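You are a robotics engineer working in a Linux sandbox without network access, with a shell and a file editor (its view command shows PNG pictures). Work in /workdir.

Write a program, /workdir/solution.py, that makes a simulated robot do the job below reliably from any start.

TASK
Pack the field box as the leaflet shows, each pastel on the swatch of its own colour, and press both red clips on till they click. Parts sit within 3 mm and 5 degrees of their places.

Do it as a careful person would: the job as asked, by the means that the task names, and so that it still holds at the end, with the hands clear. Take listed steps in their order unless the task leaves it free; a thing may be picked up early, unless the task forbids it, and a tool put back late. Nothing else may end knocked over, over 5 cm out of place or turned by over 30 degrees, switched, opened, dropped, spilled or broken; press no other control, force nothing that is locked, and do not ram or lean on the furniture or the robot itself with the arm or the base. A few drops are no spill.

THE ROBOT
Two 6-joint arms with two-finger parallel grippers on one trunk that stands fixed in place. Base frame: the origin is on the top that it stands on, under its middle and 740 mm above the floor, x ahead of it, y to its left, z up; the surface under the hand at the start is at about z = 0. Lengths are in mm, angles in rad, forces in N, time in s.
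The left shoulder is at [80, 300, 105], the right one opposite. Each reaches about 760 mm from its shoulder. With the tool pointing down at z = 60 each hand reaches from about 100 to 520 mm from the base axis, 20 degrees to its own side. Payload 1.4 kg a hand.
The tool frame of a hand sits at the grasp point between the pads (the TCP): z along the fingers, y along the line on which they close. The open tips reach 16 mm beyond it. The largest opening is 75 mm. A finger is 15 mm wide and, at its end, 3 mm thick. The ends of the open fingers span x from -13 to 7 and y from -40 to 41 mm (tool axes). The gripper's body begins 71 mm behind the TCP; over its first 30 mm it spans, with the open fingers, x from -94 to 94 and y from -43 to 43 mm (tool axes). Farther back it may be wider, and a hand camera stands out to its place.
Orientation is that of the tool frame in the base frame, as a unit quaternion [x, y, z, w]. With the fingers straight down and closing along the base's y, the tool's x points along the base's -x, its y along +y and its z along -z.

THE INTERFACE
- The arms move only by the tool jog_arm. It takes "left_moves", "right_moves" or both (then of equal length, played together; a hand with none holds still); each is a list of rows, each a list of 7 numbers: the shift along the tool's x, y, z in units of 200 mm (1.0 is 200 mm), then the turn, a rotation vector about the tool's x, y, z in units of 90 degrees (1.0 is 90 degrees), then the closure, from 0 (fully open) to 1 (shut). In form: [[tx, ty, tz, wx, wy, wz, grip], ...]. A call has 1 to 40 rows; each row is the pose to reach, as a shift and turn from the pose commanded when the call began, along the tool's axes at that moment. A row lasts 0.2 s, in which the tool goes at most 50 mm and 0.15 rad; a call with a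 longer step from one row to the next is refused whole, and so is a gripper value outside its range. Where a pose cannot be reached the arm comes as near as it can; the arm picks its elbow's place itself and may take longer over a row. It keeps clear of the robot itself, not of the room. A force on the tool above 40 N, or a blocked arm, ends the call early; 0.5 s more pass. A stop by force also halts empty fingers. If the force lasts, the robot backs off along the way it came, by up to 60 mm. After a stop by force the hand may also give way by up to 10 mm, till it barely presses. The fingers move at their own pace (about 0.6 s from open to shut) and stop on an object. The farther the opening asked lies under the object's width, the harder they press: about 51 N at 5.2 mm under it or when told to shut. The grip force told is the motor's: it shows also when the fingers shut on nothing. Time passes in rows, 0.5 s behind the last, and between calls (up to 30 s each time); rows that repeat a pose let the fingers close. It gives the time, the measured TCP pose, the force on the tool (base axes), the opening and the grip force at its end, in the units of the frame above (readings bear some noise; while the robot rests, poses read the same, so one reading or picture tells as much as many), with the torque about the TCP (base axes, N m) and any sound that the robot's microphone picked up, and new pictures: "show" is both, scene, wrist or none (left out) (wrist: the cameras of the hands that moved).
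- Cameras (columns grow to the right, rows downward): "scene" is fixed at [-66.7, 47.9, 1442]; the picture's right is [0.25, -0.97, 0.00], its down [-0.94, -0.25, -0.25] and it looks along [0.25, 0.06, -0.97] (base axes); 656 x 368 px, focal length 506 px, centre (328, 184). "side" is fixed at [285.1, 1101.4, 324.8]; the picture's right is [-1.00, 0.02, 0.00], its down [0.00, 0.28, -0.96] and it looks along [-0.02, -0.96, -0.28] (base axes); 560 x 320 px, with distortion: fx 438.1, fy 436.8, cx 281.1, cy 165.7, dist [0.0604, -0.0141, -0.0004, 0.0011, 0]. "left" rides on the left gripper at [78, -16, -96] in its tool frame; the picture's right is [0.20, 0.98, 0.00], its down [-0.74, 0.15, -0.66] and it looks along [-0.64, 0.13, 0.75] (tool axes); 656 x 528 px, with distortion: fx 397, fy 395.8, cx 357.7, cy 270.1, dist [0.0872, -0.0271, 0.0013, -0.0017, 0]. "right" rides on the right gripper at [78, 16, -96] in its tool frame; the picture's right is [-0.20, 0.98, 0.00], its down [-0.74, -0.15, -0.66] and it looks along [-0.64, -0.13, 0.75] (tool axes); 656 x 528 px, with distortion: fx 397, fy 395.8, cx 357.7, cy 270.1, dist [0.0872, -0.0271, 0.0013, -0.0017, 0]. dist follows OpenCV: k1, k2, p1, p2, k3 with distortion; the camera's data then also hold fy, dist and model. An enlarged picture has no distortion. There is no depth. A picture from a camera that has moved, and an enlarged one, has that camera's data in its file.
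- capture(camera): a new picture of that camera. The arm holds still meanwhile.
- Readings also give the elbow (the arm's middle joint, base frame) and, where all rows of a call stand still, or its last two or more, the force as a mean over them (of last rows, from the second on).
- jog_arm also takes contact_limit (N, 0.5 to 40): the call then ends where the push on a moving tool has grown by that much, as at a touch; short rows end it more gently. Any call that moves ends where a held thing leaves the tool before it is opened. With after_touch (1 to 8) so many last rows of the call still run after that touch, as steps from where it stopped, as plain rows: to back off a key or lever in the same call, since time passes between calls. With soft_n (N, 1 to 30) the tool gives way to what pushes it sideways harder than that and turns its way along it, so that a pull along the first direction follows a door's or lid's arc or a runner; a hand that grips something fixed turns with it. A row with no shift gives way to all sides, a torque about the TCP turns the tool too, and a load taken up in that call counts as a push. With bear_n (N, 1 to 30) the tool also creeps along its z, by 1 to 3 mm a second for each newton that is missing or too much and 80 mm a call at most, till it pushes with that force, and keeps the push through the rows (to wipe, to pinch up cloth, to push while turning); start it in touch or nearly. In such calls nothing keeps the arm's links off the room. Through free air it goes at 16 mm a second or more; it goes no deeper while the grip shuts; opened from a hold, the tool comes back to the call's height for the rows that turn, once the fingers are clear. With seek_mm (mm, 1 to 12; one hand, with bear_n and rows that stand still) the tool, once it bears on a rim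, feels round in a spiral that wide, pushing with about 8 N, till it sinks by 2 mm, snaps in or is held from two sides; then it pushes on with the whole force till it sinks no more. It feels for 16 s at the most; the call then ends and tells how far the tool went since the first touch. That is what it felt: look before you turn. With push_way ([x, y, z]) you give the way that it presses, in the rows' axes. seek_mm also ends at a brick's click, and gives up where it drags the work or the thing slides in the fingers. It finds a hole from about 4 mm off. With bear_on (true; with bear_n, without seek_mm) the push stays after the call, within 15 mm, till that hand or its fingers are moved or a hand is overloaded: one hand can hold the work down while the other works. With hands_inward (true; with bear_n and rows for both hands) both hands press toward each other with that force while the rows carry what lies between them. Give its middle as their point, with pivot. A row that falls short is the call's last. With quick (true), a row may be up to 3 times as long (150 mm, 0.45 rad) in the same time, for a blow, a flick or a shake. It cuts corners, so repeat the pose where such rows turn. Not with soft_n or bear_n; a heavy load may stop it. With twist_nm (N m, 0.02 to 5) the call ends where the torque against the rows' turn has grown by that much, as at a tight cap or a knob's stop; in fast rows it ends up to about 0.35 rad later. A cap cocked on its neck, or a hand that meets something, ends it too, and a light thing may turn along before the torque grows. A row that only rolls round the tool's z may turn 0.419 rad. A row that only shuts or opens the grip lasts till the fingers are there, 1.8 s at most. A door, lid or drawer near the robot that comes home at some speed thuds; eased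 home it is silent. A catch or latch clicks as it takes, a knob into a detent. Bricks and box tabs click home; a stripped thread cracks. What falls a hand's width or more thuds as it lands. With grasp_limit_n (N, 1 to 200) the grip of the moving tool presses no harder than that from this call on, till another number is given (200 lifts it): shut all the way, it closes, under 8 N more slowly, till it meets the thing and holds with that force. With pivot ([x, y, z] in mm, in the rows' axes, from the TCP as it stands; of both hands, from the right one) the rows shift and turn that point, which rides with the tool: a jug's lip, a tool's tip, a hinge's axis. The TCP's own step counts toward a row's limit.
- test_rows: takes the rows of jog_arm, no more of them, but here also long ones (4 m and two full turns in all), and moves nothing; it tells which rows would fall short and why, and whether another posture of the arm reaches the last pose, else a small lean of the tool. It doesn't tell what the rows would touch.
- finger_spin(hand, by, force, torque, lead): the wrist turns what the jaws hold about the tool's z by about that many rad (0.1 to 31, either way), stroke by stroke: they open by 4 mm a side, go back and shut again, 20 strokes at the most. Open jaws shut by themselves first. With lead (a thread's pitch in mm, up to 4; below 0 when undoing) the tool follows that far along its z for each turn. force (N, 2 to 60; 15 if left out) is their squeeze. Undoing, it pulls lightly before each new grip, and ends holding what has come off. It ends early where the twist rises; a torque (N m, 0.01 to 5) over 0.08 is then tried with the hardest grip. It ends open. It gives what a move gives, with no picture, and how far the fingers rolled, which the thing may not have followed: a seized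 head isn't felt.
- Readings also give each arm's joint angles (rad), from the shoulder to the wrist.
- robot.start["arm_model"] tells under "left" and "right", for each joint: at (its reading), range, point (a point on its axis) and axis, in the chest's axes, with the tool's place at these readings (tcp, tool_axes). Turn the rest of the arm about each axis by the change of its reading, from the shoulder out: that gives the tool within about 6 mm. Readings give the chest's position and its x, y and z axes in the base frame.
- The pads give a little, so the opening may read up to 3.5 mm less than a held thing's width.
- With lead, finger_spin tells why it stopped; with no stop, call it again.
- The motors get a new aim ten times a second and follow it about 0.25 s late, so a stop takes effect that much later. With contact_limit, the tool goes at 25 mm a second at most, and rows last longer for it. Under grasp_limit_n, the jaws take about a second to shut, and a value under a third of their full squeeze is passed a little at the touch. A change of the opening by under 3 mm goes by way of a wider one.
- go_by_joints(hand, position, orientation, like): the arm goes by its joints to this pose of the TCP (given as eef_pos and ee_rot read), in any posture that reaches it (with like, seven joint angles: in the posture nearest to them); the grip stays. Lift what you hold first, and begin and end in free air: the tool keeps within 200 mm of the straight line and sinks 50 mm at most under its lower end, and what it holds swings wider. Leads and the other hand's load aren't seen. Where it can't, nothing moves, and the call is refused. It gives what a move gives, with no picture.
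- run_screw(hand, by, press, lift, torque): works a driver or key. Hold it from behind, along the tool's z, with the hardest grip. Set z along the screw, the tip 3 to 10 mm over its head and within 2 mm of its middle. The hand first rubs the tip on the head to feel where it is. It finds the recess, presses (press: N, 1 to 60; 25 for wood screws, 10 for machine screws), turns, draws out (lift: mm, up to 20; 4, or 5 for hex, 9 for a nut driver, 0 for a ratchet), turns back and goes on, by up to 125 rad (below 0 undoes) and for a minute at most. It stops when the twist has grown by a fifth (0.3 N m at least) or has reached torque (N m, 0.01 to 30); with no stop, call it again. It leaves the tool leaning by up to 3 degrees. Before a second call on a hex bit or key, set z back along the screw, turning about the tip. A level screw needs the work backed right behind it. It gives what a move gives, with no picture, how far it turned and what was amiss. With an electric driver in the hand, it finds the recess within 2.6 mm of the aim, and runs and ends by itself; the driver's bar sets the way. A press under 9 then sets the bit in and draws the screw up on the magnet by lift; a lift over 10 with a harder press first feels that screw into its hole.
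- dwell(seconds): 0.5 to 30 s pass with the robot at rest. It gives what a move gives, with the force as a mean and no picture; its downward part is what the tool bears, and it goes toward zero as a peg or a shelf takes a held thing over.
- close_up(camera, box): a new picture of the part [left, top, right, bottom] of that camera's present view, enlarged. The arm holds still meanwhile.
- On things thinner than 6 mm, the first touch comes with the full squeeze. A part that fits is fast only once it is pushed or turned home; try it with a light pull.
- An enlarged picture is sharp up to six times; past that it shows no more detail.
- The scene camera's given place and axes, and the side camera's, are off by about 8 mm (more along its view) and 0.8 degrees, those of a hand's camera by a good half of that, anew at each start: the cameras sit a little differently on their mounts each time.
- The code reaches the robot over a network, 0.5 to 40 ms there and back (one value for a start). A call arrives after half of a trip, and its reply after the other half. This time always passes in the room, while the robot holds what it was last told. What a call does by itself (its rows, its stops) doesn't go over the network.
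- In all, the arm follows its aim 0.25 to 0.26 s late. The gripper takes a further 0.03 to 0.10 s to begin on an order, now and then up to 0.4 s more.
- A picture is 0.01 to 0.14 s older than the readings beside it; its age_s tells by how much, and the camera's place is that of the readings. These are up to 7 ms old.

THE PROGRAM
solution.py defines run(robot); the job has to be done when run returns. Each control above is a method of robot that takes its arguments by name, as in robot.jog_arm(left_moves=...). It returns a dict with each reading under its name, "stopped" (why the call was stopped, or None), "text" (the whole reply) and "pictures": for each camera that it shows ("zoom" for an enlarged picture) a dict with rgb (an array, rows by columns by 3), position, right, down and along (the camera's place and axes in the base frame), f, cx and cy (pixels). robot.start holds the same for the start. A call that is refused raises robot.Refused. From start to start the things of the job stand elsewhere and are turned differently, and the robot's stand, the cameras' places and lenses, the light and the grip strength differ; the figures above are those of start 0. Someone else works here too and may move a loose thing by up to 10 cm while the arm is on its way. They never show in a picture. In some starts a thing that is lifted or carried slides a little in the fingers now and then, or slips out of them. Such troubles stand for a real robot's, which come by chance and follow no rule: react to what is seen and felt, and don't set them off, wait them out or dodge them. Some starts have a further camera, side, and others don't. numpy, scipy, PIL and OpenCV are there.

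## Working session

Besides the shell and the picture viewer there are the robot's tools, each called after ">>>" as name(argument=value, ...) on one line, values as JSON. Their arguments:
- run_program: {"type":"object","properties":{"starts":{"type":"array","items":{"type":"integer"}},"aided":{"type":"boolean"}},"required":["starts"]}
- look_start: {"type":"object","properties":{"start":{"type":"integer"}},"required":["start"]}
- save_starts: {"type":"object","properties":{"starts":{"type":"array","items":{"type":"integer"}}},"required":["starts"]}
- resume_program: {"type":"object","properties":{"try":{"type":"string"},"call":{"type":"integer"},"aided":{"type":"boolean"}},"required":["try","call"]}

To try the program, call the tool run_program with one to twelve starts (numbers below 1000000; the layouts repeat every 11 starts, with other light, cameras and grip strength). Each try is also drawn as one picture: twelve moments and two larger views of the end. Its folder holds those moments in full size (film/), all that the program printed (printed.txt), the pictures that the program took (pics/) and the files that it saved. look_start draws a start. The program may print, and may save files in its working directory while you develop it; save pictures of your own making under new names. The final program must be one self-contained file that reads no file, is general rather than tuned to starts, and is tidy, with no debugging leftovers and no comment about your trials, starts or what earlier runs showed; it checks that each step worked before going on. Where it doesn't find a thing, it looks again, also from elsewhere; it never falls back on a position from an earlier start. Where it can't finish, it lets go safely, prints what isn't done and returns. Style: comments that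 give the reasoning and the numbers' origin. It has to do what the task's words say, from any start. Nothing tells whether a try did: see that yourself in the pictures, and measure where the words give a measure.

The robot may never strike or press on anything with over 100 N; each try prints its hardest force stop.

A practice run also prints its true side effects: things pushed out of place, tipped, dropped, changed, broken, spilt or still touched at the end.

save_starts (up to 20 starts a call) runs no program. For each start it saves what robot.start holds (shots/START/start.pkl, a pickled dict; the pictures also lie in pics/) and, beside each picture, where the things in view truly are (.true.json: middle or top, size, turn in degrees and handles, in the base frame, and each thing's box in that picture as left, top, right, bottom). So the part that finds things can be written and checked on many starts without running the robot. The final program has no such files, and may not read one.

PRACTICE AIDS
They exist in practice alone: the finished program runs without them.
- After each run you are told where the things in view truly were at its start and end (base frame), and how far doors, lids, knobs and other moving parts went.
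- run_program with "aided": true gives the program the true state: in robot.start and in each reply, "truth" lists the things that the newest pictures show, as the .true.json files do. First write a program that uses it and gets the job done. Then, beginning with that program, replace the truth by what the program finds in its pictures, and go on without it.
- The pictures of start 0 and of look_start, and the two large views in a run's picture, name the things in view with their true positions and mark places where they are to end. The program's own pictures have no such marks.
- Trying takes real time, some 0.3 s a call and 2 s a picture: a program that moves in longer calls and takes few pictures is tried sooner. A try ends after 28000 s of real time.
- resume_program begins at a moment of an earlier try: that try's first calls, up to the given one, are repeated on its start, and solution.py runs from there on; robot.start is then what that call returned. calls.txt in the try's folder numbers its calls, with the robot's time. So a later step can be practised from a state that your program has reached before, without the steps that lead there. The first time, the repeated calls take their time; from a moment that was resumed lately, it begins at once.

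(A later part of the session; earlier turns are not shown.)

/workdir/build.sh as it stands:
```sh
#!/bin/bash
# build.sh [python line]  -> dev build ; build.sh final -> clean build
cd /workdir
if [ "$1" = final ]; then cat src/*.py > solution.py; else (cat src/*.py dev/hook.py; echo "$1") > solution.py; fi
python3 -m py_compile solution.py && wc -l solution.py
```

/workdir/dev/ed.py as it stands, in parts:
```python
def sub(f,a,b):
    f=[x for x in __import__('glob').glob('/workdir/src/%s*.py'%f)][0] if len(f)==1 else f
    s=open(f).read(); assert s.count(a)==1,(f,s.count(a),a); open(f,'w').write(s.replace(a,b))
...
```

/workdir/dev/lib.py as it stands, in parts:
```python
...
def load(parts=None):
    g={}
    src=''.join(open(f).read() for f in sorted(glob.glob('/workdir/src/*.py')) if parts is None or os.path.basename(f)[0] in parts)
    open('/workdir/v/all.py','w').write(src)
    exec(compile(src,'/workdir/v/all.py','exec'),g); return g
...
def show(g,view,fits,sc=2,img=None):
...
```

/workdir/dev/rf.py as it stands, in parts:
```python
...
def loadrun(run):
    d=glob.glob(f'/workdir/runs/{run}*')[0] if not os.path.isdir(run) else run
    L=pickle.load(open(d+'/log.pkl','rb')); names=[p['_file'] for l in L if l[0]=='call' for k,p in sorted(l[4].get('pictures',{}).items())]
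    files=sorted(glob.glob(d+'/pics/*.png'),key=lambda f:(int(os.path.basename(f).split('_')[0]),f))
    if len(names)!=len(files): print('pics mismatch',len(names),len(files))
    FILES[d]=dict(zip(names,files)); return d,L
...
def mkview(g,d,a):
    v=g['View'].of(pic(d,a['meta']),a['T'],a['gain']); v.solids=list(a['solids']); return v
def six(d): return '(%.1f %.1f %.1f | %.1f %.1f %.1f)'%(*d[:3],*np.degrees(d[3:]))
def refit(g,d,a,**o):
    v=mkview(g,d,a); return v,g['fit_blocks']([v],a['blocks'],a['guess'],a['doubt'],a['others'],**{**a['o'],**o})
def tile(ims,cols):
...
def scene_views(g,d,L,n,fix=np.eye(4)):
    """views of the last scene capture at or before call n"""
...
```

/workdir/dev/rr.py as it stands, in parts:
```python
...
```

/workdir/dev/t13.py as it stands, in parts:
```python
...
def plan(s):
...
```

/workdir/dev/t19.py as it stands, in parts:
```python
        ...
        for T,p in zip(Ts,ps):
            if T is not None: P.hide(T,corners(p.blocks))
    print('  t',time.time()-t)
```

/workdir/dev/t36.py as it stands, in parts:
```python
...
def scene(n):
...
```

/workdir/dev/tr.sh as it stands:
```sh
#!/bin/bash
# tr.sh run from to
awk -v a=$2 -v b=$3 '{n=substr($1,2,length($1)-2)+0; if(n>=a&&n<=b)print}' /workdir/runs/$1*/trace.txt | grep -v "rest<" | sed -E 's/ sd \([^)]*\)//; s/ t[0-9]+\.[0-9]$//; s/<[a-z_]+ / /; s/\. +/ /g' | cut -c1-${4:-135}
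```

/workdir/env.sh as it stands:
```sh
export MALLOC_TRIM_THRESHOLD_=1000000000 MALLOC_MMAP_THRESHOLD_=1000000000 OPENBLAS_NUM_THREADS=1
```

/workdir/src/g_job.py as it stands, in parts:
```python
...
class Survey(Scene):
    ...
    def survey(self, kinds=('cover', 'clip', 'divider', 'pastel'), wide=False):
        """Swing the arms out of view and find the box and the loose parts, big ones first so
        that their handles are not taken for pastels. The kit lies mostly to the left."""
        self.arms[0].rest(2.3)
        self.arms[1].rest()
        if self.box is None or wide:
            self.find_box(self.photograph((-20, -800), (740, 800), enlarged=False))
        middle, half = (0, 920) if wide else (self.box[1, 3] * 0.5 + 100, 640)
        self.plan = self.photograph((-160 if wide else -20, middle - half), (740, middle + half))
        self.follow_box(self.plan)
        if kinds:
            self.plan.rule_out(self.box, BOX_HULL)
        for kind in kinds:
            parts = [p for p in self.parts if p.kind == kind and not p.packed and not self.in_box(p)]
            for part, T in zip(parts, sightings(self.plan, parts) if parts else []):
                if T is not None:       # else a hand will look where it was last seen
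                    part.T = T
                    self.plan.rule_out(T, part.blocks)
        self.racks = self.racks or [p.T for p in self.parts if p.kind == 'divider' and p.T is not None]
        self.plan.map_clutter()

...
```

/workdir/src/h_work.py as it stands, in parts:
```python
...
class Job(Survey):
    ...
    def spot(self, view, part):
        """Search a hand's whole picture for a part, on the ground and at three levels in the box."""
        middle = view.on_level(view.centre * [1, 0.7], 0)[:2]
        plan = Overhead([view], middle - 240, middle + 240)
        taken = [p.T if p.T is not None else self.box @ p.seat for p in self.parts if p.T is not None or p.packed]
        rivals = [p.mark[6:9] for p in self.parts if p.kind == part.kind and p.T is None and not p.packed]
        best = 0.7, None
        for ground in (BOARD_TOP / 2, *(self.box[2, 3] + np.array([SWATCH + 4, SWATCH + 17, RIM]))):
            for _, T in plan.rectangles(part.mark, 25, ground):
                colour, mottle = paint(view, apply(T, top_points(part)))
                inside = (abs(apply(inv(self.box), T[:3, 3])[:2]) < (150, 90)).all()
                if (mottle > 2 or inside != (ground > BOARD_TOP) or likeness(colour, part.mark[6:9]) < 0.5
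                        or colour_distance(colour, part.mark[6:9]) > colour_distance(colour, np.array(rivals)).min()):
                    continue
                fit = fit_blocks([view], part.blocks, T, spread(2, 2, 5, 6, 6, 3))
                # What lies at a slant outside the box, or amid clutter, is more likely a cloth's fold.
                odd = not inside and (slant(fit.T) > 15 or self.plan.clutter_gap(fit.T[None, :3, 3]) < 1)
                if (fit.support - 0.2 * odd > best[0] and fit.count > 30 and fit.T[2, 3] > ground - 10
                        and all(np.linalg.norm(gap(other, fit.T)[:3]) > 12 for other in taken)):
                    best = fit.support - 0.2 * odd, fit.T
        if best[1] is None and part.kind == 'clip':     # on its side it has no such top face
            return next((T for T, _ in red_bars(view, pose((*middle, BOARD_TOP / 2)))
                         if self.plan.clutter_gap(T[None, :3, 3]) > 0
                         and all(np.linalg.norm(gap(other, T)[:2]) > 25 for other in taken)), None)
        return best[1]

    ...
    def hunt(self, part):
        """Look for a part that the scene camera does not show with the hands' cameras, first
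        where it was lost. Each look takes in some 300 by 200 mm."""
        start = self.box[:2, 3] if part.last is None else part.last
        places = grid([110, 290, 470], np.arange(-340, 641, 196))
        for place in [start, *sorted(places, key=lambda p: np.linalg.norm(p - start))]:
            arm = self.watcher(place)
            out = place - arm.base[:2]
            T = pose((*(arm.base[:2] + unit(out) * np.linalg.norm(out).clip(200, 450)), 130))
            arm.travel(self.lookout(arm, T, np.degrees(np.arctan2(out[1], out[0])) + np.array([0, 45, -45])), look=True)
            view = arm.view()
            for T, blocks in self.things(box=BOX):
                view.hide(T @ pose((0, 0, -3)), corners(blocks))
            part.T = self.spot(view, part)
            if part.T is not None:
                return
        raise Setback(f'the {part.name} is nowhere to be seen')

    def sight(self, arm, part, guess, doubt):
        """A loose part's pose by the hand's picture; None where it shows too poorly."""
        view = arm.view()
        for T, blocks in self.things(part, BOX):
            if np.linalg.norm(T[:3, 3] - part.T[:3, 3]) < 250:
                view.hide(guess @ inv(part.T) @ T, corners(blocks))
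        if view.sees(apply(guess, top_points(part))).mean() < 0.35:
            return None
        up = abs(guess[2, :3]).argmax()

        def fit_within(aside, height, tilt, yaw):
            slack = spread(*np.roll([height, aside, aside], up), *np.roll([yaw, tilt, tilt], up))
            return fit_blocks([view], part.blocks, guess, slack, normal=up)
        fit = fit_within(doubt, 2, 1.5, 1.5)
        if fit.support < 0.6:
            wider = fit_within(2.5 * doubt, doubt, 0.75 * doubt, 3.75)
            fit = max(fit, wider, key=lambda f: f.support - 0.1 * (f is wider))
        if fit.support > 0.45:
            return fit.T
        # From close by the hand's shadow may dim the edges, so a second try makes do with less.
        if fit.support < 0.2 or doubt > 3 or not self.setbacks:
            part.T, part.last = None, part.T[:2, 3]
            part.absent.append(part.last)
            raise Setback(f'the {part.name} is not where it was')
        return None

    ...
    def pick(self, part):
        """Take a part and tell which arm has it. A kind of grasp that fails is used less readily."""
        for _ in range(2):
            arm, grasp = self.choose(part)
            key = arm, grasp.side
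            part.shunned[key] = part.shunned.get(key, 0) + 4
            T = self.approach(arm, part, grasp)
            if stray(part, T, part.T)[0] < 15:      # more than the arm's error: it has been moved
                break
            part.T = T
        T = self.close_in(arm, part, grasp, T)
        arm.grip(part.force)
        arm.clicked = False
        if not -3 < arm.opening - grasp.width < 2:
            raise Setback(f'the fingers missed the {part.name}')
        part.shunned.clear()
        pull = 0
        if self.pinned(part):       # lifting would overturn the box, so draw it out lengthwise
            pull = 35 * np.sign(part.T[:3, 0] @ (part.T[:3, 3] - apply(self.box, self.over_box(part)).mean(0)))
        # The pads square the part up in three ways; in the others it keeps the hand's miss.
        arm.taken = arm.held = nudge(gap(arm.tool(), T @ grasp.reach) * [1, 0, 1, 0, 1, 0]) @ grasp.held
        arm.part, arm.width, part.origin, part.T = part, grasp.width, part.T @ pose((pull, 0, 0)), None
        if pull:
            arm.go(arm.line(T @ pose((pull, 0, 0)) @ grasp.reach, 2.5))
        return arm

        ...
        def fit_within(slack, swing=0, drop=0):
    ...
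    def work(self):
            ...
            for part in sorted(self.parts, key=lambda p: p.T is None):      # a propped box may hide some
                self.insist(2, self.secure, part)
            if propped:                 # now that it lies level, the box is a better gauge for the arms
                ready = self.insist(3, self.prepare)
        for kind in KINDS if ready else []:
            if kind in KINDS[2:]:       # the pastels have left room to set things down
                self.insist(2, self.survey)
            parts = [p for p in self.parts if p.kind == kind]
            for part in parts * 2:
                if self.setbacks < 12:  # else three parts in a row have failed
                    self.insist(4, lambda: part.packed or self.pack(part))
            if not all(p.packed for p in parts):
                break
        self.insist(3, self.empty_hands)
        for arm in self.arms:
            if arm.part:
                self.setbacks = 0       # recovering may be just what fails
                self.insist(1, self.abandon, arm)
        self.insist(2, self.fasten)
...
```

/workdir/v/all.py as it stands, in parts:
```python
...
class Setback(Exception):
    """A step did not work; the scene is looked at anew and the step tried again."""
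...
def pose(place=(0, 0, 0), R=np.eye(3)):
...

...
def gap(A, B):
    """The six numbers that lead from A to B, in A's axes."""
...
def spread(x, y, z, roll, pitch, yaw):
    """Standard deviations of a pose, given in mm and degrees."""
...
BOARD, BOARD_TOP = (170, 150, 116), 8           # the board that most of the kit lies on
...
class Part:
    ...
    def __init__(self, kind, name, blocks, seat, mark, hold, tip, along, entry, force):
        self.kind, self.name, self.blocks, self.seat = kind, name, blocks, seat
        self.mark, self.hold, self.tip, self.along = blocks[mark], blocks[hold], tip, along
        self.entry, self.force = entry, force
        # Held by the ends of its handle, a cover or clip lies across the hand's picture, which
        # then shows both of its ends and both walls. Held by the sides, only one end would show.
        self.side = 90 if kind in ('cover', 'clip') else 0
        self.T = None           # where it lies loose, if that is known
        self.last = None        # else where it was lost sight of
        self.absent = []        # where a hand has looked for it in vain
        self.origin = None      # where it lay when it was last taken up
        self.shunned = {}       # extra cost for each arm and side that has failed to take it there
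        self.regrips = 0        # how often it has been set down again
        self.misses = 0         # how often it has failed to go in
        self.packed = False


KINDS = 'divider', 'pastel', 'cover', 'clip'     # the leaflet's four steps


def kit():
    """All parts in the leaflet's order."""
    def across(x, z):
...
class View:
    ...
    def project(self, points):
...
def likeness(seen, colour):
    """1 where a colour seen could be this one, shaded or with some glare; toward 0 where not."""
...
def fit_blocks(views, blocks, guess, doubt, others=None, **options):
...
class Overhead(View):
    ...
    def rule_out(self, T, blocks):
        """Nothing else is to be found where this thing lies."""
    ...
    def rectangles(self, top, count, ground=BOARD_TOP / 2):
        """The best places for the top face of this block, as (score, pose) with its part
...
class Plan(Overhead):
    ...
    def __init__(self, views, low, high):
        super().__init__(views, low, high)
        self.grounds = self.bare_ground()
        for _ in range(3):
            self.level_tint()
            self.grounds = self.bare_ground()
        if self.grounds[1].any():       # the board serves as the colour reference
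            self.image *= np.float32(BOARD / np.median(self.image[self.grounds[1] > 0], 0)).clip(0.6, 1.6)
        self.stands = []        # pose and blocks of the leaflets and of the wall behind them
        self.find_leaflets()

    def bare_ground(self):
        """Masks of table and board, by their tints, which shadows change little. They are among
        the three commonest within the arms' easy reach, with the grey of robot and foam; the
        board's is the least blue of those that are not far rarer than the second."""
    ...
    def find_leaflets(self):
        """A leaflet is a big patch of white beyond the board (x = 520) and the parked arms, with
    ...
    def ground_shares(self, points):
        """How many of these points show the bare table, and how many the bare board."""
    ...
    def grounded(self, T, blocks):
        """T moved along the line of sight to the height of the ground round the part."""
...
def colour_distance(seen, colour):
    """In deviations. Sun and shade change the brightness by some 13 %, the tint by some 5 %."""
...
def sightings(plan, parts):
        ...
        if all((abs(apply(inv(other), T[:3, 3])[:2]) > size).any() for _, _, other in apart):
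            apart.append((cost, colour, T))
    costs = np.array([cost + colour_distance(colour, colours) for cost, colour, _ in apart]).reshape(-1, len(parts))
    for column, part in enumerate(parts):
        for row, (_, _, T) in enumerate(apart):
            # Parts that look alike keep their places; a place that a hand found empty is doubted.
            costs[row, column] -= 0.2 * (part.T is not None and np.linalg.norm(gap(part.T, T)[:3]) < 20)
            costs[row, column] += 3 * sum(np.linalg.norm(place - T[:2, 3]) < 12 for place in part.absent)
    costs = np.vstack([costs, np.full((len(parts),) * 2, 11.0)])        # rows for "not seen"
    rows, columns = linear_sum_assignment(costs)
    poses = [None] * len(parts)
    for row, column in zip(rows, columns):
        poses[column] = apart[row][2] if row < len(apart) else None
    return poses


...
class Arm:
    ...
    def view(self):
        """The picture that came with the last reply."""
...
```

View /workdir/v/r.png

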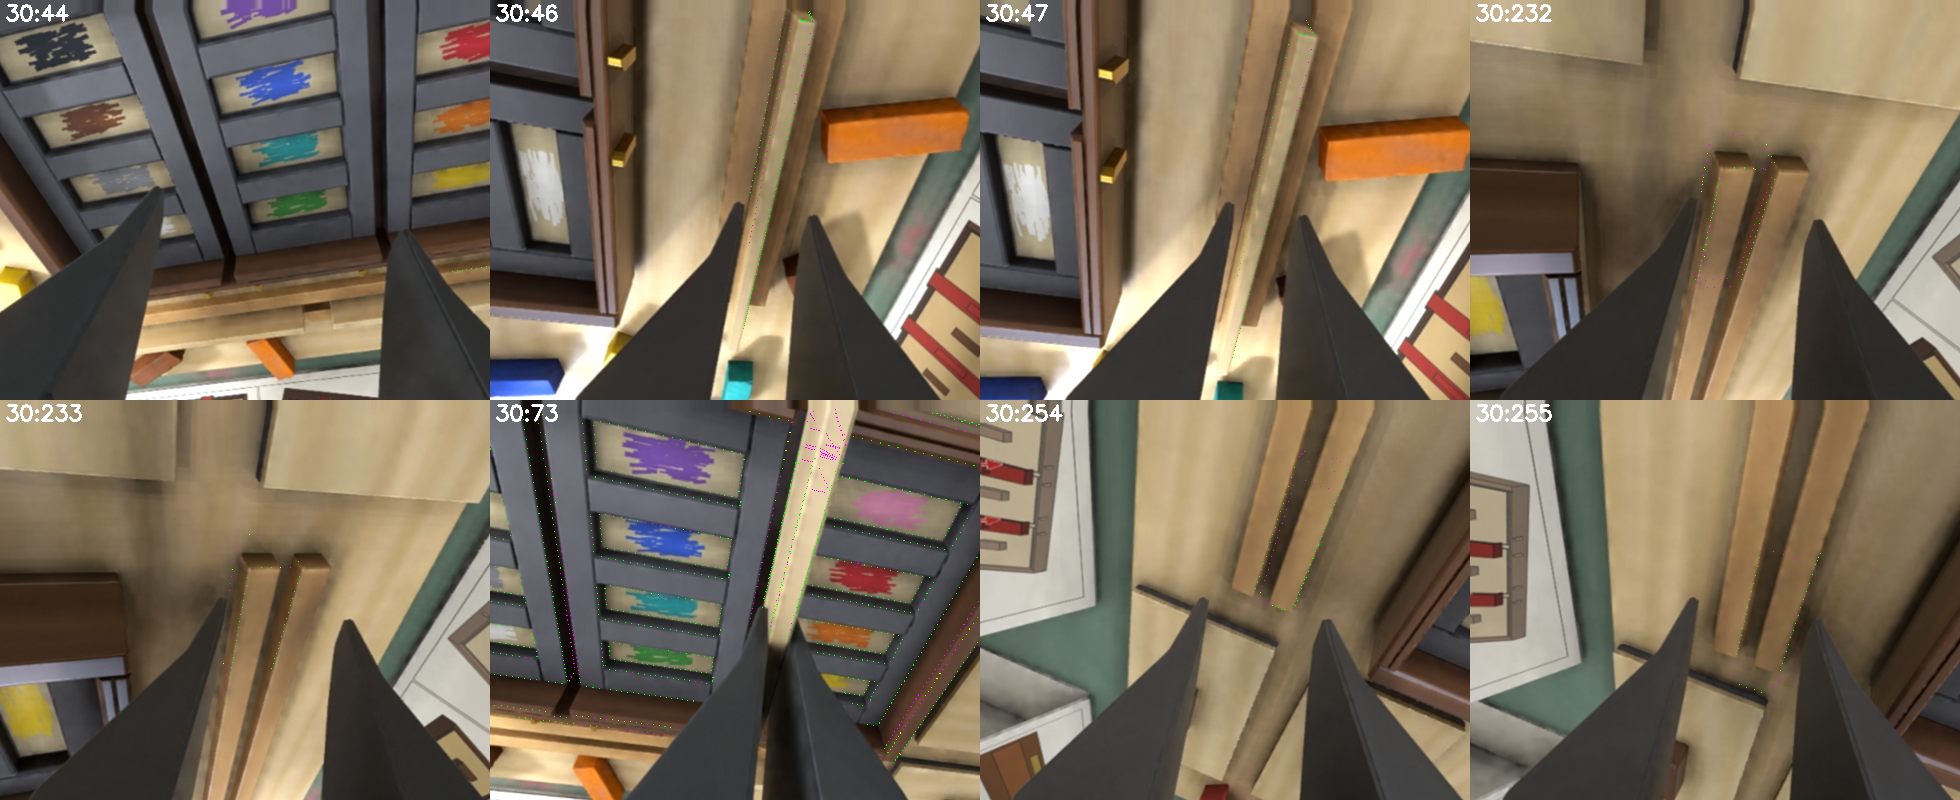

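```bash
cd /workdir/dev; . ../env.sh; cat lib.py; ls ../shots | tr '\n' ' '; ls ../shots/* | head -12; ls ../runs/039_start117 ../runs/038* | head -30; df -h /workdir | tail -1; nproc
```

```text
import glob,pickle,json,time,sys,os
def load(parts=None):
    g={}
    src=''.join(open(f).read() for f in sorted(glob.glob('/workdir/src/*.py')) if parts is None or os.path.basename(f)[0] in parts)
    open('/workdir/v/all.py','w').write(src)
    exec(compile(src,'/workdir/v/all.py','exec'),g); return g
import numpy as np, cv2
np.set_printoptions(precision=2,suppress=True,linewidth=170)
def show(g,view,fits,sc=2,img=None):
    if img is None: img=cv2.resize(view.image.clip(0,255).astype(np.uint8)[...,::-1],None,fx=sc,fy=sc,interpolation=cv2.INTER_CUBIC)
    for f in fits:
        for e in getattr(f,'sets',[]):
            if e.view is not view: continue
            uv=(view.project(g['apply'](f.T,e.points))+.5)*sc-.5
            ok=e.weight*(abs(e.misses(f.T))<0.5+0.7/e.scale)
            for u,o in zip(uv,ok): cv2.circle(img,(int(round(u[0])),int(round(u[1]))),1 if sc>1.5 else 0,(0,255,0) if o>.5 else (0,255,255) if o>0 else (255,0,255),-1)
    return img
0 1 10 1000 1001 1002 1003 1004 1005 1006 1007 1008 1009 1010 1011 1012 1013 1014 1015 1016 1017 1018 1019 1020 1021 1022 1023 1024 1025 1026 1027 1028 1029 1030 1031 1032 1033 1034 1035 1036 1037 1038 1039 2 3 4 5 6 7 8 9 ../shots/0:
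pics
start.pkl

../shots/1:
pics
start.pkl

../shots/10:
pics
start.pkl

../runs/038_start105:
calls.txt
film.png
log.pkl
plan_011.jpg
plan_037.jpg
plan_150.jpg
plan_290.jpg
plan_341.jpg
printed.txt
solution.py
trace.txt

../runs/038_start106:
calls.txt
film.png
log.pkl
plan_013.jpg
plan_039.jpg
plan_085.jpg
plan_285.jpg
plan_340.jpg
printed.txt
solution.py
trace.txt

../runs/038_start108:
calls.txt
film.png
log.pkl
/dev/vda        252G  3.1G   79G   4% /
2
```

```bash
cd /workdir/dev; . ../env.sh; cat > g1.py <<'E'
from lib import *
import re
R=[]
seen=set()
for d in sorted(glob.glob('/workdir/runs/0*_start*')):
    s=int(d.split('start')[1])
    f=d+'/film.png'
    if s in seen or not os.path.exists(f): continue
    seen.add(s)
    im=cv2.imread(f)[210:390,0:320]  # frame 5
    roi=im[60:140,85:235]
    R.append(((np.sort(roi,2)[...,1]>248).mean(),s))
for d in glob.glob('/workdir/shots/1???'):
    im=cv2.imread(glob.glob(d+'/pics/*scene.png')[0]); im=cv2.resize(im,(320,180),interpolation=cv2.INTER_AREA); roi=im[60:140,85:235]
    R.append(((np.sort(roi,2)[...,1]>248).mean(),int(os.path.basename(d))))
R.sort(reverse=True); print(len(R)); print([(s,round(float(v),3)) for v,s in R[:40]])
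E
python3 g1.py; grep -l "HUNT" ../runs/*/trace.txt | wc -l; grep -h "SETBACK" ../runs/03[0-8]*/trace.txt | sed -E 's/^\[[0-9]+\] //; s/(pink|red|orange|yellow|purple|blue|teal|green|black|brown|grey|white) pastel/pastel/; s/row [0-9]+/row/; s/(left|right) (arm|hand)/arm/g; s/ [123]( |$)/ /' | cut -c1-80 | sort | uniq -c | sort -rn; ls -d ../runs/03[0-8]* | wc -l
cat > g2.py <<'E'
from rf import *
g=load(); d,L=loadrun('046_start130')
S=[l for l in L if l[0]=='survey']
for l in S[1:4]:
    n=l[1]; V=scene_views(g,d,L,n,l[2]['fix']); box=l[2]['box']; m=box[1,3]*.5+100
    P=g['Plan'](V,(-20,m-640),(740,m+640)); P.rule_out(box,g['BOX_HULL'])
    part=[p for p in g['kit']() if p.name.startswith('yellow')][0]
    for k,(shape,T) in enumerate(P.rectangles(part.mark,250)):
        if np.linalg.norm(T[:2,3]-[398,-13])<15:
            c,mo=g['paint'](P,g['apply'](T,g['top_points'](part)))
            f=g['fit_blocks']([P],g['pastel_blocks'](c),P.grounded(T,part.blocks),g['spread'](2.5,2,1,2,3,3),reach=3)
            print(n,k,round(shape,2),T[:3,3],c,mo,g['colour_distance'](c,part.mark[6:9]),P.ground_shares(g['apply'](T,g['ring'](part.blocks))),f.support)
u=P.project((400,-20,20)).astype(int)
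cv2.imwrite('/workdir/v/r.png',cv2.resize(np.rot90(P.raw[u[1]-160:u[1]+160,u[0]-110:u[0]+110,::-1]).copy(),None,fx=3,fy=3))
E
python3 g2.py
```

```text
181
[(25, 0.049), (91, 0.048), (61, 0.045), (51, 0.042), (95, 0.042), (1037, 0.039), (137, 0.037), (70, 0.035), (127, 0.033), (1022, 0.033), (1007, 0.032), (1020, 0.03), (1030, 0.029), (76, 0.029), (36, 0.029), (47, 0.027), (93, 0.027), (29, 0.027), (2, 0.027), (97, 0.026), (101, 0.025), (32, 0.025), (49, 0.024), (65, 0.023), (64, 0.022), (79, 0.02), (1, 0.02), (33, 0.019), (1029, 0.019), (114, 0.019), (82, 0.019), (135, 0.019), (124, 0.018), (13, 0.018), (123, 0.018), (128, 0.016), (1015, 0.016), (37, 0.016), (129, 0.015), (1003, 0.015)]
10
    103 SETBACK the arm was stopped: out of reach
     29 SETBACK the arm was stopped: stopped in row (arm): the held thing left the tool;
     27 SETBACK the pastel is not where it was
     12 SETBACK the box is not where it was
      7 SETBACK no arm gets at the pastel
      3 SETBACK the fingers missed the pastel
      2 SETBACK the fingers missed the divider 
      2 SETBACK the arm does not see the box or its own fingers
      1 SETBACK the pastel is not in the fingers as it should be
      1 SETBACK the pastel does not sit right
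      1 SETBACK the fingers missed the clip 
      1 SETBACK the cover does not sit right
      1 SETBACK the box was moved meanwhile
      1 SETBACK the arm was stopped: stopped in row (arm): the arm was blocked; the comm
      1 SETBACK the arm fell short of its aim
      1 SETBACK no grip on the pastel serves to pack it
88
42 13 0.79 [398.42 -13.72   4.  ] [206.22 216.65 156.94] 0.29908073 9.501936510184432 [0.   0.31] 0.60365057
64 13 0.8 [398.42 -13.72   4.  ] [206.46 216.91 156.99] 0.27549282 9.492990547694575 [0.   0.31] 0.60603833
152 15 0.78 [397.17 -13.71   4.  ] [207.77 218.78 155.35] 0.31814995 9.304601977794277 [0.   0.33] 0.54184496
152 185 0.57 [389.68  -4.97   4.  ] [198.15 198.94 123.69] 5.498497 7.619617161131091 [0.   0.49] 0.24627851
```

View /workdir/v/r.png

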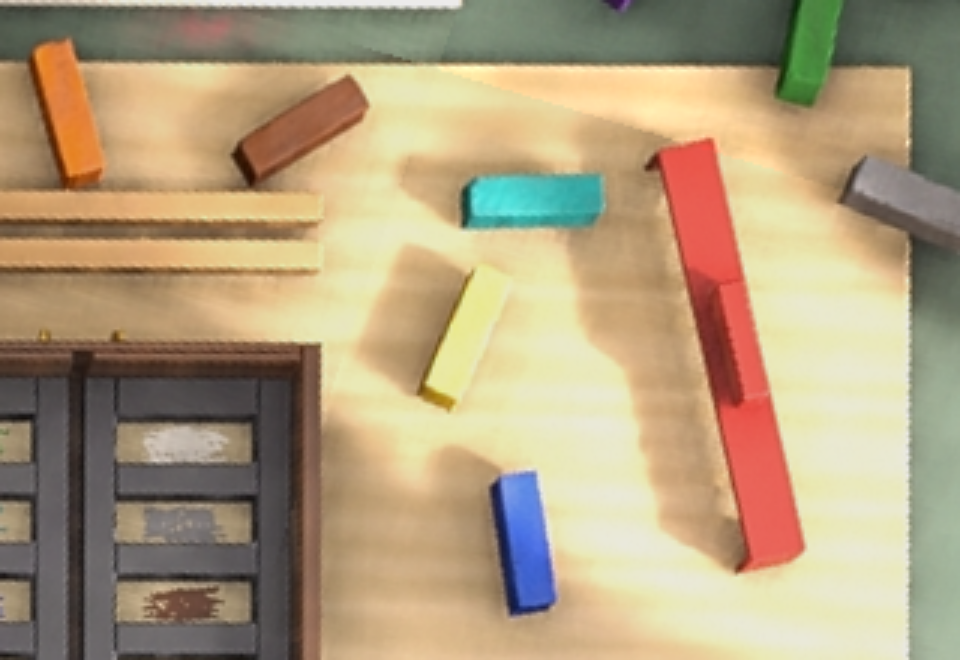

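```bash
cd /workdir/dev; . ../env.sh; ./tr.sh 046_start130 91 166 | grep -v "grip None" | grep -v see_box | awk '/fit_within/ {c[$1]++; if (c[$1]>2) next} {print}' | cut -c1-110; python3 rr.py 046_start130:67,68,74,93,94,99,155,156,161
```

```text
[91] CHOOSE divider 1 left at [175 295 0.] side 180 slant 0 cost 0.0 open 20 room 4.0
[92] l approach n9 at [174 269 85.] err (-1.4 -1.0 -0.0 | -0.3 0.3 -0.2) F [-1 0 -0.] w20.3 t218
[92]   fit fit_within sup 0.84 n112 d (-2.6 -0.4 -0.6 | -0.6 0.3 -0.4)
[93] l close_in n10 at [176 273 51.] err (1.3 0.5 -0.9 | -0.1 -0.1 0.2) F [-0 0 1.] w20.3 t221
[93]   fit fit_within sup 0.86 n127 d (-0.0 0.7 -1.4 | 0.5 0.3 0.1)
[94] l close_in n12 at [176 272 29.] err (0.6 -0.3 0.6 | 0.1 -0.2 0.0) F [ 0 -0 0.] w20.3 t224
[96] l grip 30 at [176 272 29.] w5.8 f31
[98] l insert n23 at [276 244 102.] err (-0.2 0.9 0.3 | 0.1 0.1 0.0) F [ 1 -1 -1.] w5.8 t234
[98]   fit fit_within sup 0.61 n73 d (1.1 -0.2 -0.4 | -0.0 1.4 -0.3)
[98]   fit fit_within sup 0.57 n66 d (-6.1 -0.1 1.0 | -0.0 2.4 -0.3)
[99] l lower n10 at [280 243 84.] err (0.9 -0.3 -0.4 | -0.1 -0.1 -0.1) F [0 0 1.] w5.8 t237
[99]   fit fit_within sup 0.59 n72 d (0.5 -0.3 0.0 | -0.1 0.9 -0.1)
[99]   fit fit_within sup 0.57 n69 d (-3.8 -0.1 2.1 | -0.0 -0.8 0.1)
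[100] l lower n9 at [277 244 84.] err (-0.6 0.4 0.0 | -0.0 0.2 -0.0) F [0 0 0.] w5.8 t240
[100]   fit fit_within sup 0.61 n74 d (1.0 -0.3 -0.2 | -0.1 1.1 -0.1)
[100]   fit fit_within sup 0.58 n71 d (-2.7 -0.0 2.0 | -0.1 -1.6 0.1)
[102] l lower n28 at [281 243 60.] err (3.1 -0.8 13.9 | -0.2 -1.7 -0.2) F [ 1 1 10.] w5.5 t247
[102] MISSED divider 1 4.2 15.4
[103] l lower n11 at [278 243 84.] err (0.2 -0.6 0.4 | 0.2 -0.2 0.1) F [ 0 1 -0.] w5.5 t250
[103]   fit fit_within sup 0.44 n68 d (0.4 0.0 1.2 | 1.2 -2.4 -1.3)
[103]   fit fit_within sup 0.47 n62 d (-4.7 0.1 1.8 | 0.1 -7.3 -0.4)
[105] l lower n28 at [273 243 66.] err (-5.1 -0.5 19.5 | -0.4 0.2 -0.3) F [-0 -0 16.] w5.0 t257
[105] MISSED divider 1 5.4 18.2
[106] l lower n11 at [278 242 83.] err (-0.2 -0.6 -0.9 | -0.1 0.1 -0.2) F [ 1 -0 -0.] w5.0 t259
[106]   fit fit_within sup 0.52 n68 d (-0.3 -0.2 1.0 | 0.6 -1.0 -0.7)
[106]   fit fit_within sup 0.65 n66 d (-6.0 0.6 -7.0 | -0.9 0.6 0.8)
[107] l lower n9 at [275 243 82.] err (-1.1 0.6 0.0 | 0.2 0.1 0.1) F [-0 -0 0.] w5.0 t262
[107]   fit fit_within sup 0.52 n68 d (-1.9 -0.1 1.0 | 0.4 -1.4 -0.6)
[107]   fit fit_within sup 0.52 n62 d (-6.8 -0.0 1.9 | 0.1 -2.7 -0.3)
[108] l lower n9 at [275 243 81.] err (1.4 -0.4 -0.2 | -0.0 0.1 0.1) F [ 0 -0 -0.] w5.0 t265
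[108]   fit fit_within sup 0.52 n68 d (-0.7 -0.1 0.9 | 0.5 -1.2 -0.7)
[108]   fit fit_within sup 0.49 n60 d (-8.2 -0.0 2.0 | -0.0 -3.1 -0.2)
[109] l lower n9 at [275 243 83.] err (-1.1 0.7 0.8 | 0.2 0.0 -0.1) F [-0 0 -0.] w5.0 t267
[109]   fit fit_within sup 0.53 n68 d (-1.4 -0.1 1.0 | 0.5 -1.4 -0.7)
[109]   fit fit_within sup 0.51 n60 d (-7.9 -0.0 2.0 | 0.0 -3.1 -0.2)
[111] l lower n28 at [273 242 60.] err (-1.1 -0.5 15.9 | -0.4 -0.8 -0.1) F [ 0 0 13.] w5.0 t274
[111] MISSED divider 1 1.0 15.9
[113] l set_down n23 at [176 267 99.] err (0.1 -0.7 -0.6 | -0.1 -0.3 0.0) F [ 0 -0 -1.] w5.0 t282
[113]   fit fit_within sup 0.45 n65 d (-0.4 -0.0 2.2 | 2.3 -3.8 -1.3)
[113]   fit fit_within sup 0.50 n63 d (-2.1 0.2 2.0 | 0.9 -10.1 -0.4)
[114] l set_down n9 at [176 263 31.] err (0.8 -5.3 5.1 | -1.4 -0.1 -0.1) F [-0 -1 3.] w5.0 t285
[117] l rise n4 at [176 267 86.] err (0.6 -0.7 0.4 | -0.4 0.2 0.0) F [-1 0 -1.] w14.4 t288
[118]   REFUSED l [175 320 31.] left hand would fall short: row 7, 8, 9, 10, 11, 12, 13, 14, 15, 16, 17, 18, 1
[119] CHOOSE divider 1 left at [175 295 0.] side 180 slant 0 cost 0.0 open 20 room 4.0
[120] l approach n9 at [176 270 86.] err (0.7 -0.1 0.9 | -0.1 -0.1 0.0) F [-1 -0 0.] w20.3 t290
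[120]   fit fit_within sup 0.93 n114 d (0.7 -0.1 -1.1 | -0.5 0.3 0.8)
[121] l close_in n10 at [176 269 52.] err (0.1 0.1 -0.0 | -0.0 0.3 0.2) F [ 0 -1 -1.] w20.3 t293
[121]   fit fit_within sup 0.90 n114 d (-0.0 0.4 -1.1 | 0.3 0.3 0.0)
[122] l close_in n12 at [176 269 28.] err (0.3 -0.3 -0.6 | -0.2 -0.0 -0.2) F [-1 0 0.] w20.3 t296
[124] l grip 30 at [177 270 28.] w5.3 f31
[126] l insert n23 at [276 244 101.] err (-0.9 0.8 0.5 | 0.1 -0.2 -0.1) F [-1 -0 -1.] w5.3 t306
[126]   fit fit_within sup 0.63 n74 d (1.2 -0.2 -0.7 | -0.2 1.8 0.0)
[126]   fit fit_within sup 0.60 n69 d (-6.3 -0.1 -0.4 | -0.1 2.6 -0.1)
[127] l lower n10 at [279 243 85.] err (0.3 0.1 0.3 | 0.1 -0.0 0.1) F [-1 0 -1.] w5.3 t310
[127]   fit fit_within sup 0.62 n74 d (1.3 -0.2 -0.6 | -0.2 1.9 0.0)
[127]   fit fit_within sup 0.58 n70 d (-4.5 -0.0 0.4 | -0.3 -0.8 0.2)
[129] l lower n28 at [284 244 61.] err (4.6 0.3 14.4 | -0.5 -1.7 -0.0) F [ 1 -0 10.] w5.2 t316
[129] MISSED divider 1 5.6 16.0
[130] l lower n11 at [279 244 84.] err (0.0 0.2 -0.2 | 0.1 0.1 0.0) F [-1 0 0.] w5.2 t319
[130]   fit fit_within sup 0.48 n68 d (0.1 0.1 0.7 | 0.9 -2.0 -1.1)
[130]   fit fit_within sup 0.50 n63 d (-4.5 0.2 0.4 | -0.0 -6.4 -0.4)
[132] l lower n28 at [280 244 62.] err (0.6 -0.0 15.1 | -0.4 -0.5 -0.2) F [ 1 1 11.] w5.2 t326
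[132] MISSED divider 1 1.0 14.5
[133] l lower n11 at [279 243 84.] err (0.3 -0.2 0.1 | -0.1 0.1 0.1) F [-0 0 -0.] w5.2 t329
[133]   fit fit_within sup 0.51 n68 d (-0.9 0.1 0.8 | 0.7 -2.1 -1.0)
[133]   fit fit_within sup 0.52 n63 d (-4.7 0.2 0.7 | 0.0 -5.7 -0.4)
[134] l lower n9 at [275 243 81.] err (0.1 0.1 0.5 | 0.1 -0.2 0.0) F [-0 0 -0.] w5.2 t332
[134]   fit fit_within sup 0.54 n69 d (-1.4 0.2 0.7 | 0.6 -2.3 -1.0)
[134]   fit fit_within sup 0.53 n63 d (-4.9 0.2 0.3 | -0.1 -6.5 -0.4)
[136] l lower n28 at [272 243 67.] err (-3.3 0.0 23.4 | -0.5 -0.9 -0.5) F [-3 1 19.] w5.2 t338
[136] MISSED divider 1 3.0 23.6
[138] l set_down n23 at [175 268 98.] err (-0.4 -0.3 -0.7 | 0.0 0.0 -0.1) F [-0 -0 -1.] w5.2 t347
[138]   fit fit_within sup 0.63 n68 d (0.1 0.2 0.7 | 1.9 -2.6 -1.1)
[138]   fit fit_within sup 0.60 n61 d (-5.7 0.2 -0.1 | 0.9 -7.3 -0.3)
[139] l set_down n9 at [177 265 30.] err (0.7 -3.9 5.1 | -1.0 -0.6 0.2) F [0 0 5.] w5.2 t349
[142] l rise n4 at [175 268 86.] err (-1.0 -1.5 -0.4 | -0.3 -0.0 0.2) F [ 0 1 -0.] w14.4 t352
[142] SETBACK no grip on the divider 1 serves to pack it
[152] survey box [302.6 197.1   7.8] -90.2 missing []
[152] PACK divider 1
[153] CHOOSE divider 1 left at [178 260 0.] side 0 slant 0 cost 0.0 open 20 room 4.5
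[155] l approach n41 at [176 285 86.] err (-0.7 -0.3 0.1 | -0.2 -0.1 0.1) F [-0 1 -0.] w20.3 t378
[155]   fit fit_within sup 0.99 n112 d (-0.1 -0.4 -0.4 | -0.5 0.0 -0.0)
[156] l close_in n10 at [177 285 53.] err (0.4 0.2 0.2 | -0.1 0.1 -0.0) F [ 0 0 -1.] w20.3 t380
[156]   fit fit_within sup 0.89 n116 d (-0.1 -0.3 -0.2 | -0.2 0.8 0.1)
[157] l close_in n12 at [177 284 31.] err (0.3 -0.2 -0.5 | -0.0 0.1 -0.1) F [-0 1 -0.] w20.3 t383
[159] l grip 30 at [177 284 31.] w5.5 f31
[160] l insert n23 at [278 243 100.] err (-0.6 -0.1 -0.4 | 0.2 0.0 0.0) F [-1 -0 -1.] w5.5 t391
[160]   fit fit_within sup 0.97 n71 d (0.1 0.1 -0.7 | 0.2 -0.6 0.1)
[161] l lower n10 at [277 243 84.] err (0.4 -0.3 0.2 | -0.0 0.0 0.1) F [ 0 -0 -1.] w5.5 t394
[161]   fit fit_within sup 0.97 n71 d (0.1 0.2 -0.5 | 0.2 -0.6 0.1)
[163] l lower n28 at [277 244 47.] err (0.5 0.7 0.8 | -0.1 -0.4 -0.1) F [-0 0 0.] w5.5 t401
[163] LOWER divider 1 1.0 0.1
[166] l rise n4 at [276 244 99.] err (-0.4 0.9 -2.4 | 0.0 0.2 -0.2) F [-0 0 -1.] w14.3 t404Traceback (most recent call last):
  File "/workdir/dev/rr.py", line 12, in <module>
    if img is None: img=cv2.resize(cv2.imread([f for k,f in FILES[d].items() if k.startswith(f'{n:03d}_')][0]),None,fx=sc,fy=sc)
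                                              ~~~~~~~~~~~~~~~~~~~~~~~~~~~~~~~~~~~~~~~~~~~~~~~~~~~~~~~~~~~~^^^
IndexError: list index out of range
```

```bash
cd /workdir/dev; . ../env.sh; python3 rr.py 046_start130:67,68,74,92,93,99,156,161
```

```text
(no output)
```

View /workdir/v/r.png

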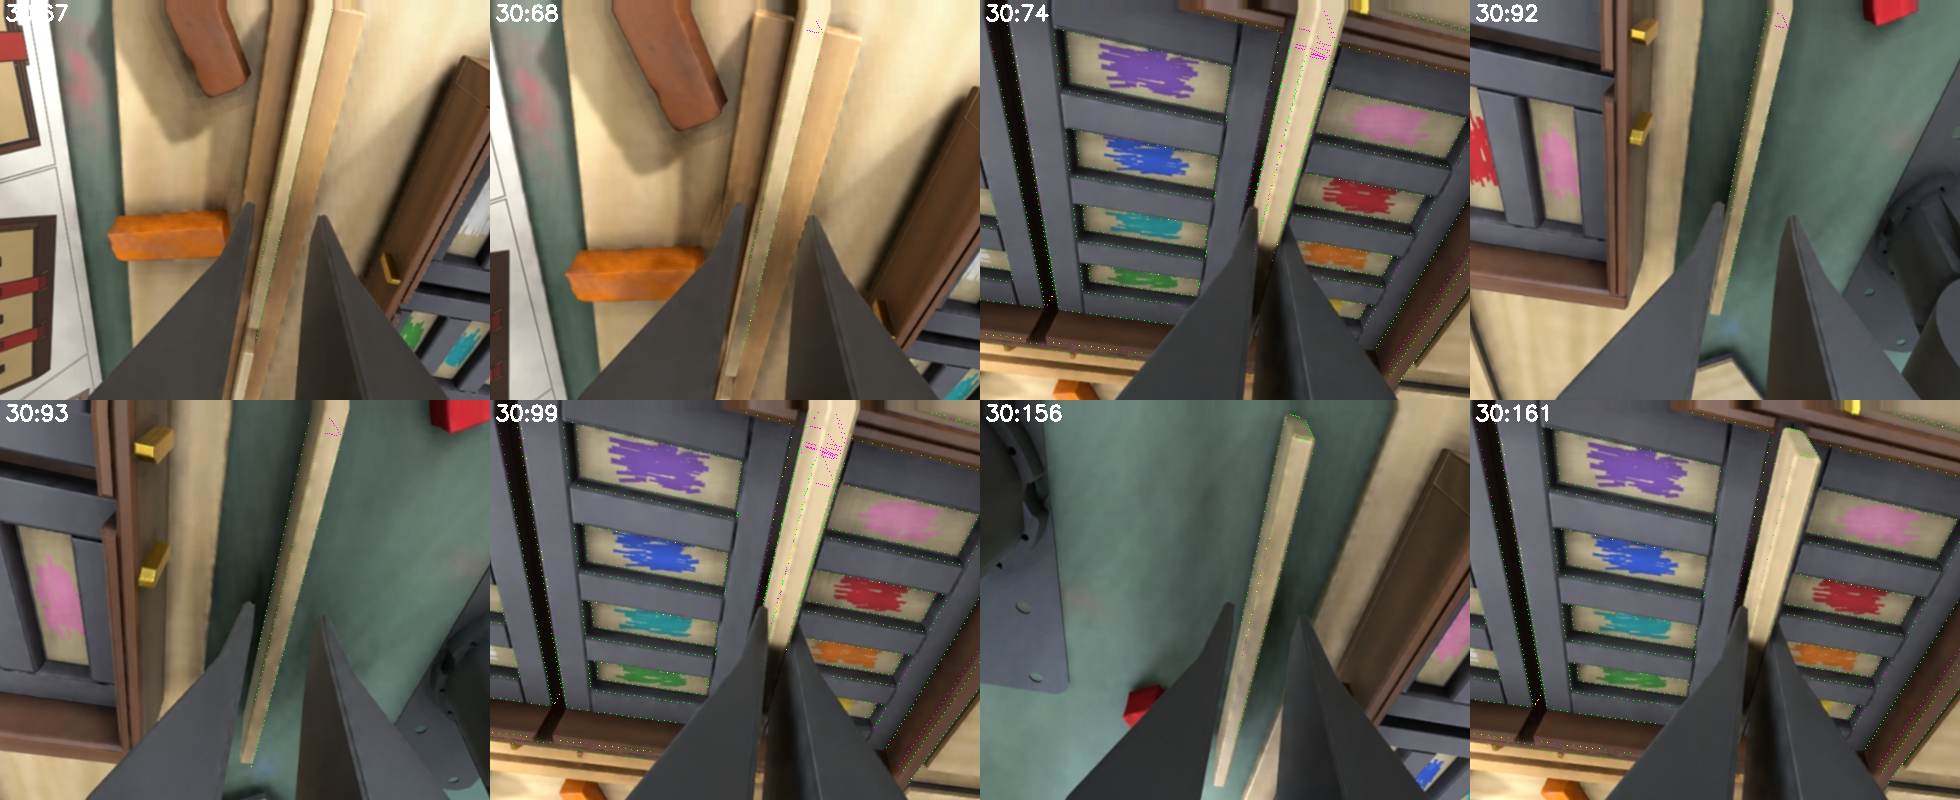

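```bash
cd /workdir/dev; . ../env.sh; cat ed.py; cat > e101.py <<'E'
from ed import *
sub('b','''        self.shunned = {}       # extra cost for each arm and side that has failed to take it there
''','''        self.failures = 0       # how many tries to take it there have failed
        self.shunned = {}       # extra cost for each arm and side that has failed to take it
''')
sub('b','''        self.packed = False

''','''        self.packed = False

    def lose(self):
        """Give up the place where it was thought to lie."""
        self.T, self.last, self.failures = None, self.T[:2, 3], 0
        self.absent.append(self.last)

''')
sub('h','''            part.T, part.last = None, part.T[:2, 3]
            part.absent.append(part.last)
''','''            part.lose()
''')
sub('h','''is used less readily."""
''','''is used less readily."""
        part.failures += 1
''')
sub('h','''        part.shunned.clear()
''','''        part.failures, part.shunned = 0, {}
''')
sub('g','''                if T is not None:       # else a hand will look where it was last seen
                    part.T = T
                    self.plan.rule_out(T, part.blocks)
''','''                if T is not None:
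                    part.T = T
                    self.plan.rule_out(T, part.blocks)
                elif part.failures > 1:     # until then a hand tries where it was last seen
                    part.lose()
''')
sub('d','''    costs = np.vstack([costs, np.full((len(parts),) * 2, 11.0)])        # rows for "not seen"
''','''    # Rows for "not seen". Once a part has gone astray, the hands' search beats a doubtful sighting.
    unseen = [11 if part.last is None and part.failures < 2 else 8 for part in parts]
    costs = np.vstack([costs, np.tile(unseen, (len(parts), 1))])
''')
sub('d','''        self.find_leaflets()

''','''        self.find_leaflets()
        # Where the sun overexposes the board, it loses its tint.
        self.grounds[1] |= (self.raw[..., :2] > (235, 215)).all(2) & (self.grounds[0] | self.leaflets == 0)

''')
sub('h','''                if (mottle > 2 or inside != (ground > BOARD_TOP) or likeness(colour, part.mark[6:9]) < 0.5
                        or colour_distance(colour, part.mark[6:9]) > colour_distance(colour, np.array(rivals)).min()):
                    continue
''','''                if mottle > 2 or inside != (ground > BOARD_TOP) or likeness(colour, part.mark[6:9]) < 0.5:
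                    continue
                own, wood, *others = colour_distance(colour, np.array([part.mark[6:9], BOARD, *rivals]))
                if own > min(wood + 2, *others):    # a rack's rail is nearly as wide as a pastel
                    continue
''')
sub('h','''                if (fit.support - 0.2 * odd > best[0] and fit.count > 30 and fit.T[2, 3] > ground - 10
                        and all(np.linalg.norm(gap(other, fit.T)[:3]) > 12 for other in taken)):
                    best = fit.support - 0.2 * odd, fit.T
''','''                score = fit.support - 0.2 * odd - 0.15 * sum(np.linalg.norm(p - fit.T[:2, 3]) < 25 for p in part.absent)
                if (score > best[0] and fit.count > 30 and fit.T[2, 3] > ground - 10
                        and all(np.linalg.norm(gap(other, fit.T)[:3]) > 12 for other in taken)):
                    best = score, fit.T
''')
sub('h','''        raise Setback(f'the {part.name} is nowhere to be seen')
''','''        part.last, part.absent = None, []       # so the doubtful places get another chance
        raise Setback(f'the {part.name} is nowhere to be seen')
''')
sub('h','''        def fit_within(aside, height, tilt, yaw):
            slack = spread(*np.roll([height, aside, aside], up), *np.roll([yaw, tilt, tilt], up))
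            return fit_blocks([view], part.blocks, guess, slack, normal=up)
        fit = fit_within(doubt, 2, 1.5, 1.5)
''','''        def fit_within(aside, height, tilt, yaw, shift=0):
            slack = spread(*np.roll([height, aside, aside], up), *np.roll([yaw, tilt, tilt], up))
            return fit_blocks([view], part.blocks, guess @ pose((shift, 0, 0)), slack, normal=up)
        fit = fit_within(doubt, 2, 1.5, 1.5)
        if part.kind == 'divider' and fit.support < 0.9:
            # Its long edges fit wherever it ends. Count the points found, as an end may be out of view.
            slid = [fit_within(4, 2, 1.5, 1.5, shift) for shift in (-36, -18, 18, 36)]
            fit = max(fit, *slid, key=lambda f: (f.support - 0.4) * f.count - 8 * (f in slid))
''')
sub('h','''            for part in parts * 2:
                if self.setbacks < 12:  # else three parts in a row have failed
''','''            for part in parts * 3:
                if self.setbacks < 12:  # else three turns in a row have failed
''')
E
PYTHONPATH=. python3 e101.py; cd ..; ./build.sh ""; cd dev; cat > g3.py <<'E'
"""divider slides on logged sight fits"""
from rf import *
g=load()
for r in sys.argv[1:]:
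  for d in sorted(glob.glob(f'/workdir/runs/{r}*')):
    d,L=loadrun(d); done=set()
    for l in L:
        if l[0]=='fit' and l[2].startswith('fit_within<sight') and l[3]['blocks'][0,3]==78 and l[1] not in done:
            done.add(l[1]); a=l[3]; v,f=refit(g,d,a)
            S=[g['fit_blocks']([v],a['blocks'],a['guess']@g['pose']((s,0,0)),g['spread'](4,4,2,1.5,1.5,1.5)) for s in(-36,-18,18,36)]
            k=lambda f:(f.support-.4)*f.count
            b=max(S,key=k)
            print(d[-8:],l[1],'sup %.2f %.0f x%.0f'%(f.support,k(f),g['gap'](a['guess'],f.T)[0]),'| best other %.2f %.0f'%(b.support,k(b)),six(g['gap'](a['guess'],b.T)),'SLID' if k(b)-8>k(f) and f.support<.9 else '')
E
python3 g3.py 046
```

```text
def sub(f,a,b):
    f=[x for x in __import__('glob').glob('/workdir/src/%s*.py'%f)][0] if len(f)==1 else f
    s=open(f).read(); assert s.count(a)==1,(f,s.count(a),a); open(f,'w').write(s.replace(a,b))
def span(f,a,b,new):
    f=[x for x in __import__('glob').glob('/workdir/src/%s*.py'%f)][0] if len(f)==1 else f
    s=open(f).read(); i=s.index(a); j=s.index(b,i) if b else len(s); open(f,'w').write(s[:i]+new+s[j:])
2227 solution.py
start130 46 sup 0.59 17 x-2 | best other 0.69 25 (9.7 2.5 -0.9 | 0.3 -0.9 0.0) SLID
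start130 47 sup 0.90 43 x-1 | best other 0.92 39 (-17.9 -0.9 2.4 | 0.5 0.4 0.4) 
start130 67 sup 1.00 53 x4 | best other 1.00 53 (14.9 0.9 -0.8 | 0.4 0.7 1.0) 
start130 68 sup 0.82 33 x0 | best other 0.96 40 (18.0 0.1 -1.2 | 0.3 0.2 0.3) 
start130 92 sup 0.84 49 x-3 | best other 1.00 56 (18.0 -0.5 -0.7 | -0.7 0.1 -0.4) 
start130 93 sup 0.86 58 x-0 | best other 1.00 67 (18.0 0.7 -1.3 | 0.4 0.1 0.1) SLID
start130 120 sup 0.93 61 x1 | best other 1.00 65 (29.7 0.4 0.3 | -0.6 0.7 0.7) 
start130 121 sup 0.90 57 x-0 | best other 1.00 63 (18.0 0.4 -1.0 | 0.3 0.2 0.0) 
start130 155 sup 0.99 66 x-0 | best other 0.99 62 (-18.0 -0.3 -0.5 | -0.5 -0.1 -0.0) 
start130 156 sup 0.89 56 x-0 | best other 0.82 41 (-18.0 -0.3 -0.3 | -0.2 -0.0 0.1) 
start130 170 sup 0.99 60 x-0 | best other 0.94 48 (18.0 -0.8 -1.0 | 0.3 -0.1 0.5) 
start130 171 sup 1.00 51 x-0 | best other 0.96 44 (18.0 0.4 -1.1 | 0.2 -0.1 0.1) 
```

```bash
cd /workdir/dev; . ../env.sh; cat > g4.py <<'E'
from rf import *
g=load(); d,L=loadrun('046_start130')
a=[l for l in L if l[0]=='fit' and l[1]==46][0][3]; v=mkview(g,d,a); print(a['guess'].round(2)); ims=[]
for s in (0,6,12,18,24,30,36):
    f=g['fit_blocks']([v],a['blocks'],a['guess']@g['pose']((s,0,0)),g['spread'](4,4,2,1.5,1.5,1.5)); print(s,round(f.support,2),f.count,six(g['gap'](a['guess'],f.T)))
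    ims.append(show(g,v,[f],2)[:800,560:880])
cv2.imwrite('/workdir/v/r.png',tile(ims,7))
E
python3 g4.py
```

```text
[[ -0.     1.    -0.05 443.4 ]
 [ -1.    -0.    -0.03 109.22]
 [ -0.03   0.05   1.     8.24]
 [  0.     0.     0.     1.  ]]
0 0.58 89 (-1.6 1.7 1.8 | 0.1 0.4 0.9)
6 0.67 89 (-0.8 1.8 1.2 | -0.2 -0.5 0.5)
12 0.78 89 (0.2 2.0 -0.7 | -0.5 -1.5 0.1)
18 0.69 87 (9.7 2.5 -0.9 | 0.3 -0.9 0.0)
24 0.68 82 (18.6 2.3 -0.7 | -0.2 -0.8 0.1)
30 0.67 79 (24.6 2.3 -0.7 | -0.2 -0.8 0.1)
36 0.67 73 (35.2 2.2 -0.4 | -0.2 -0.4 0.1)
```

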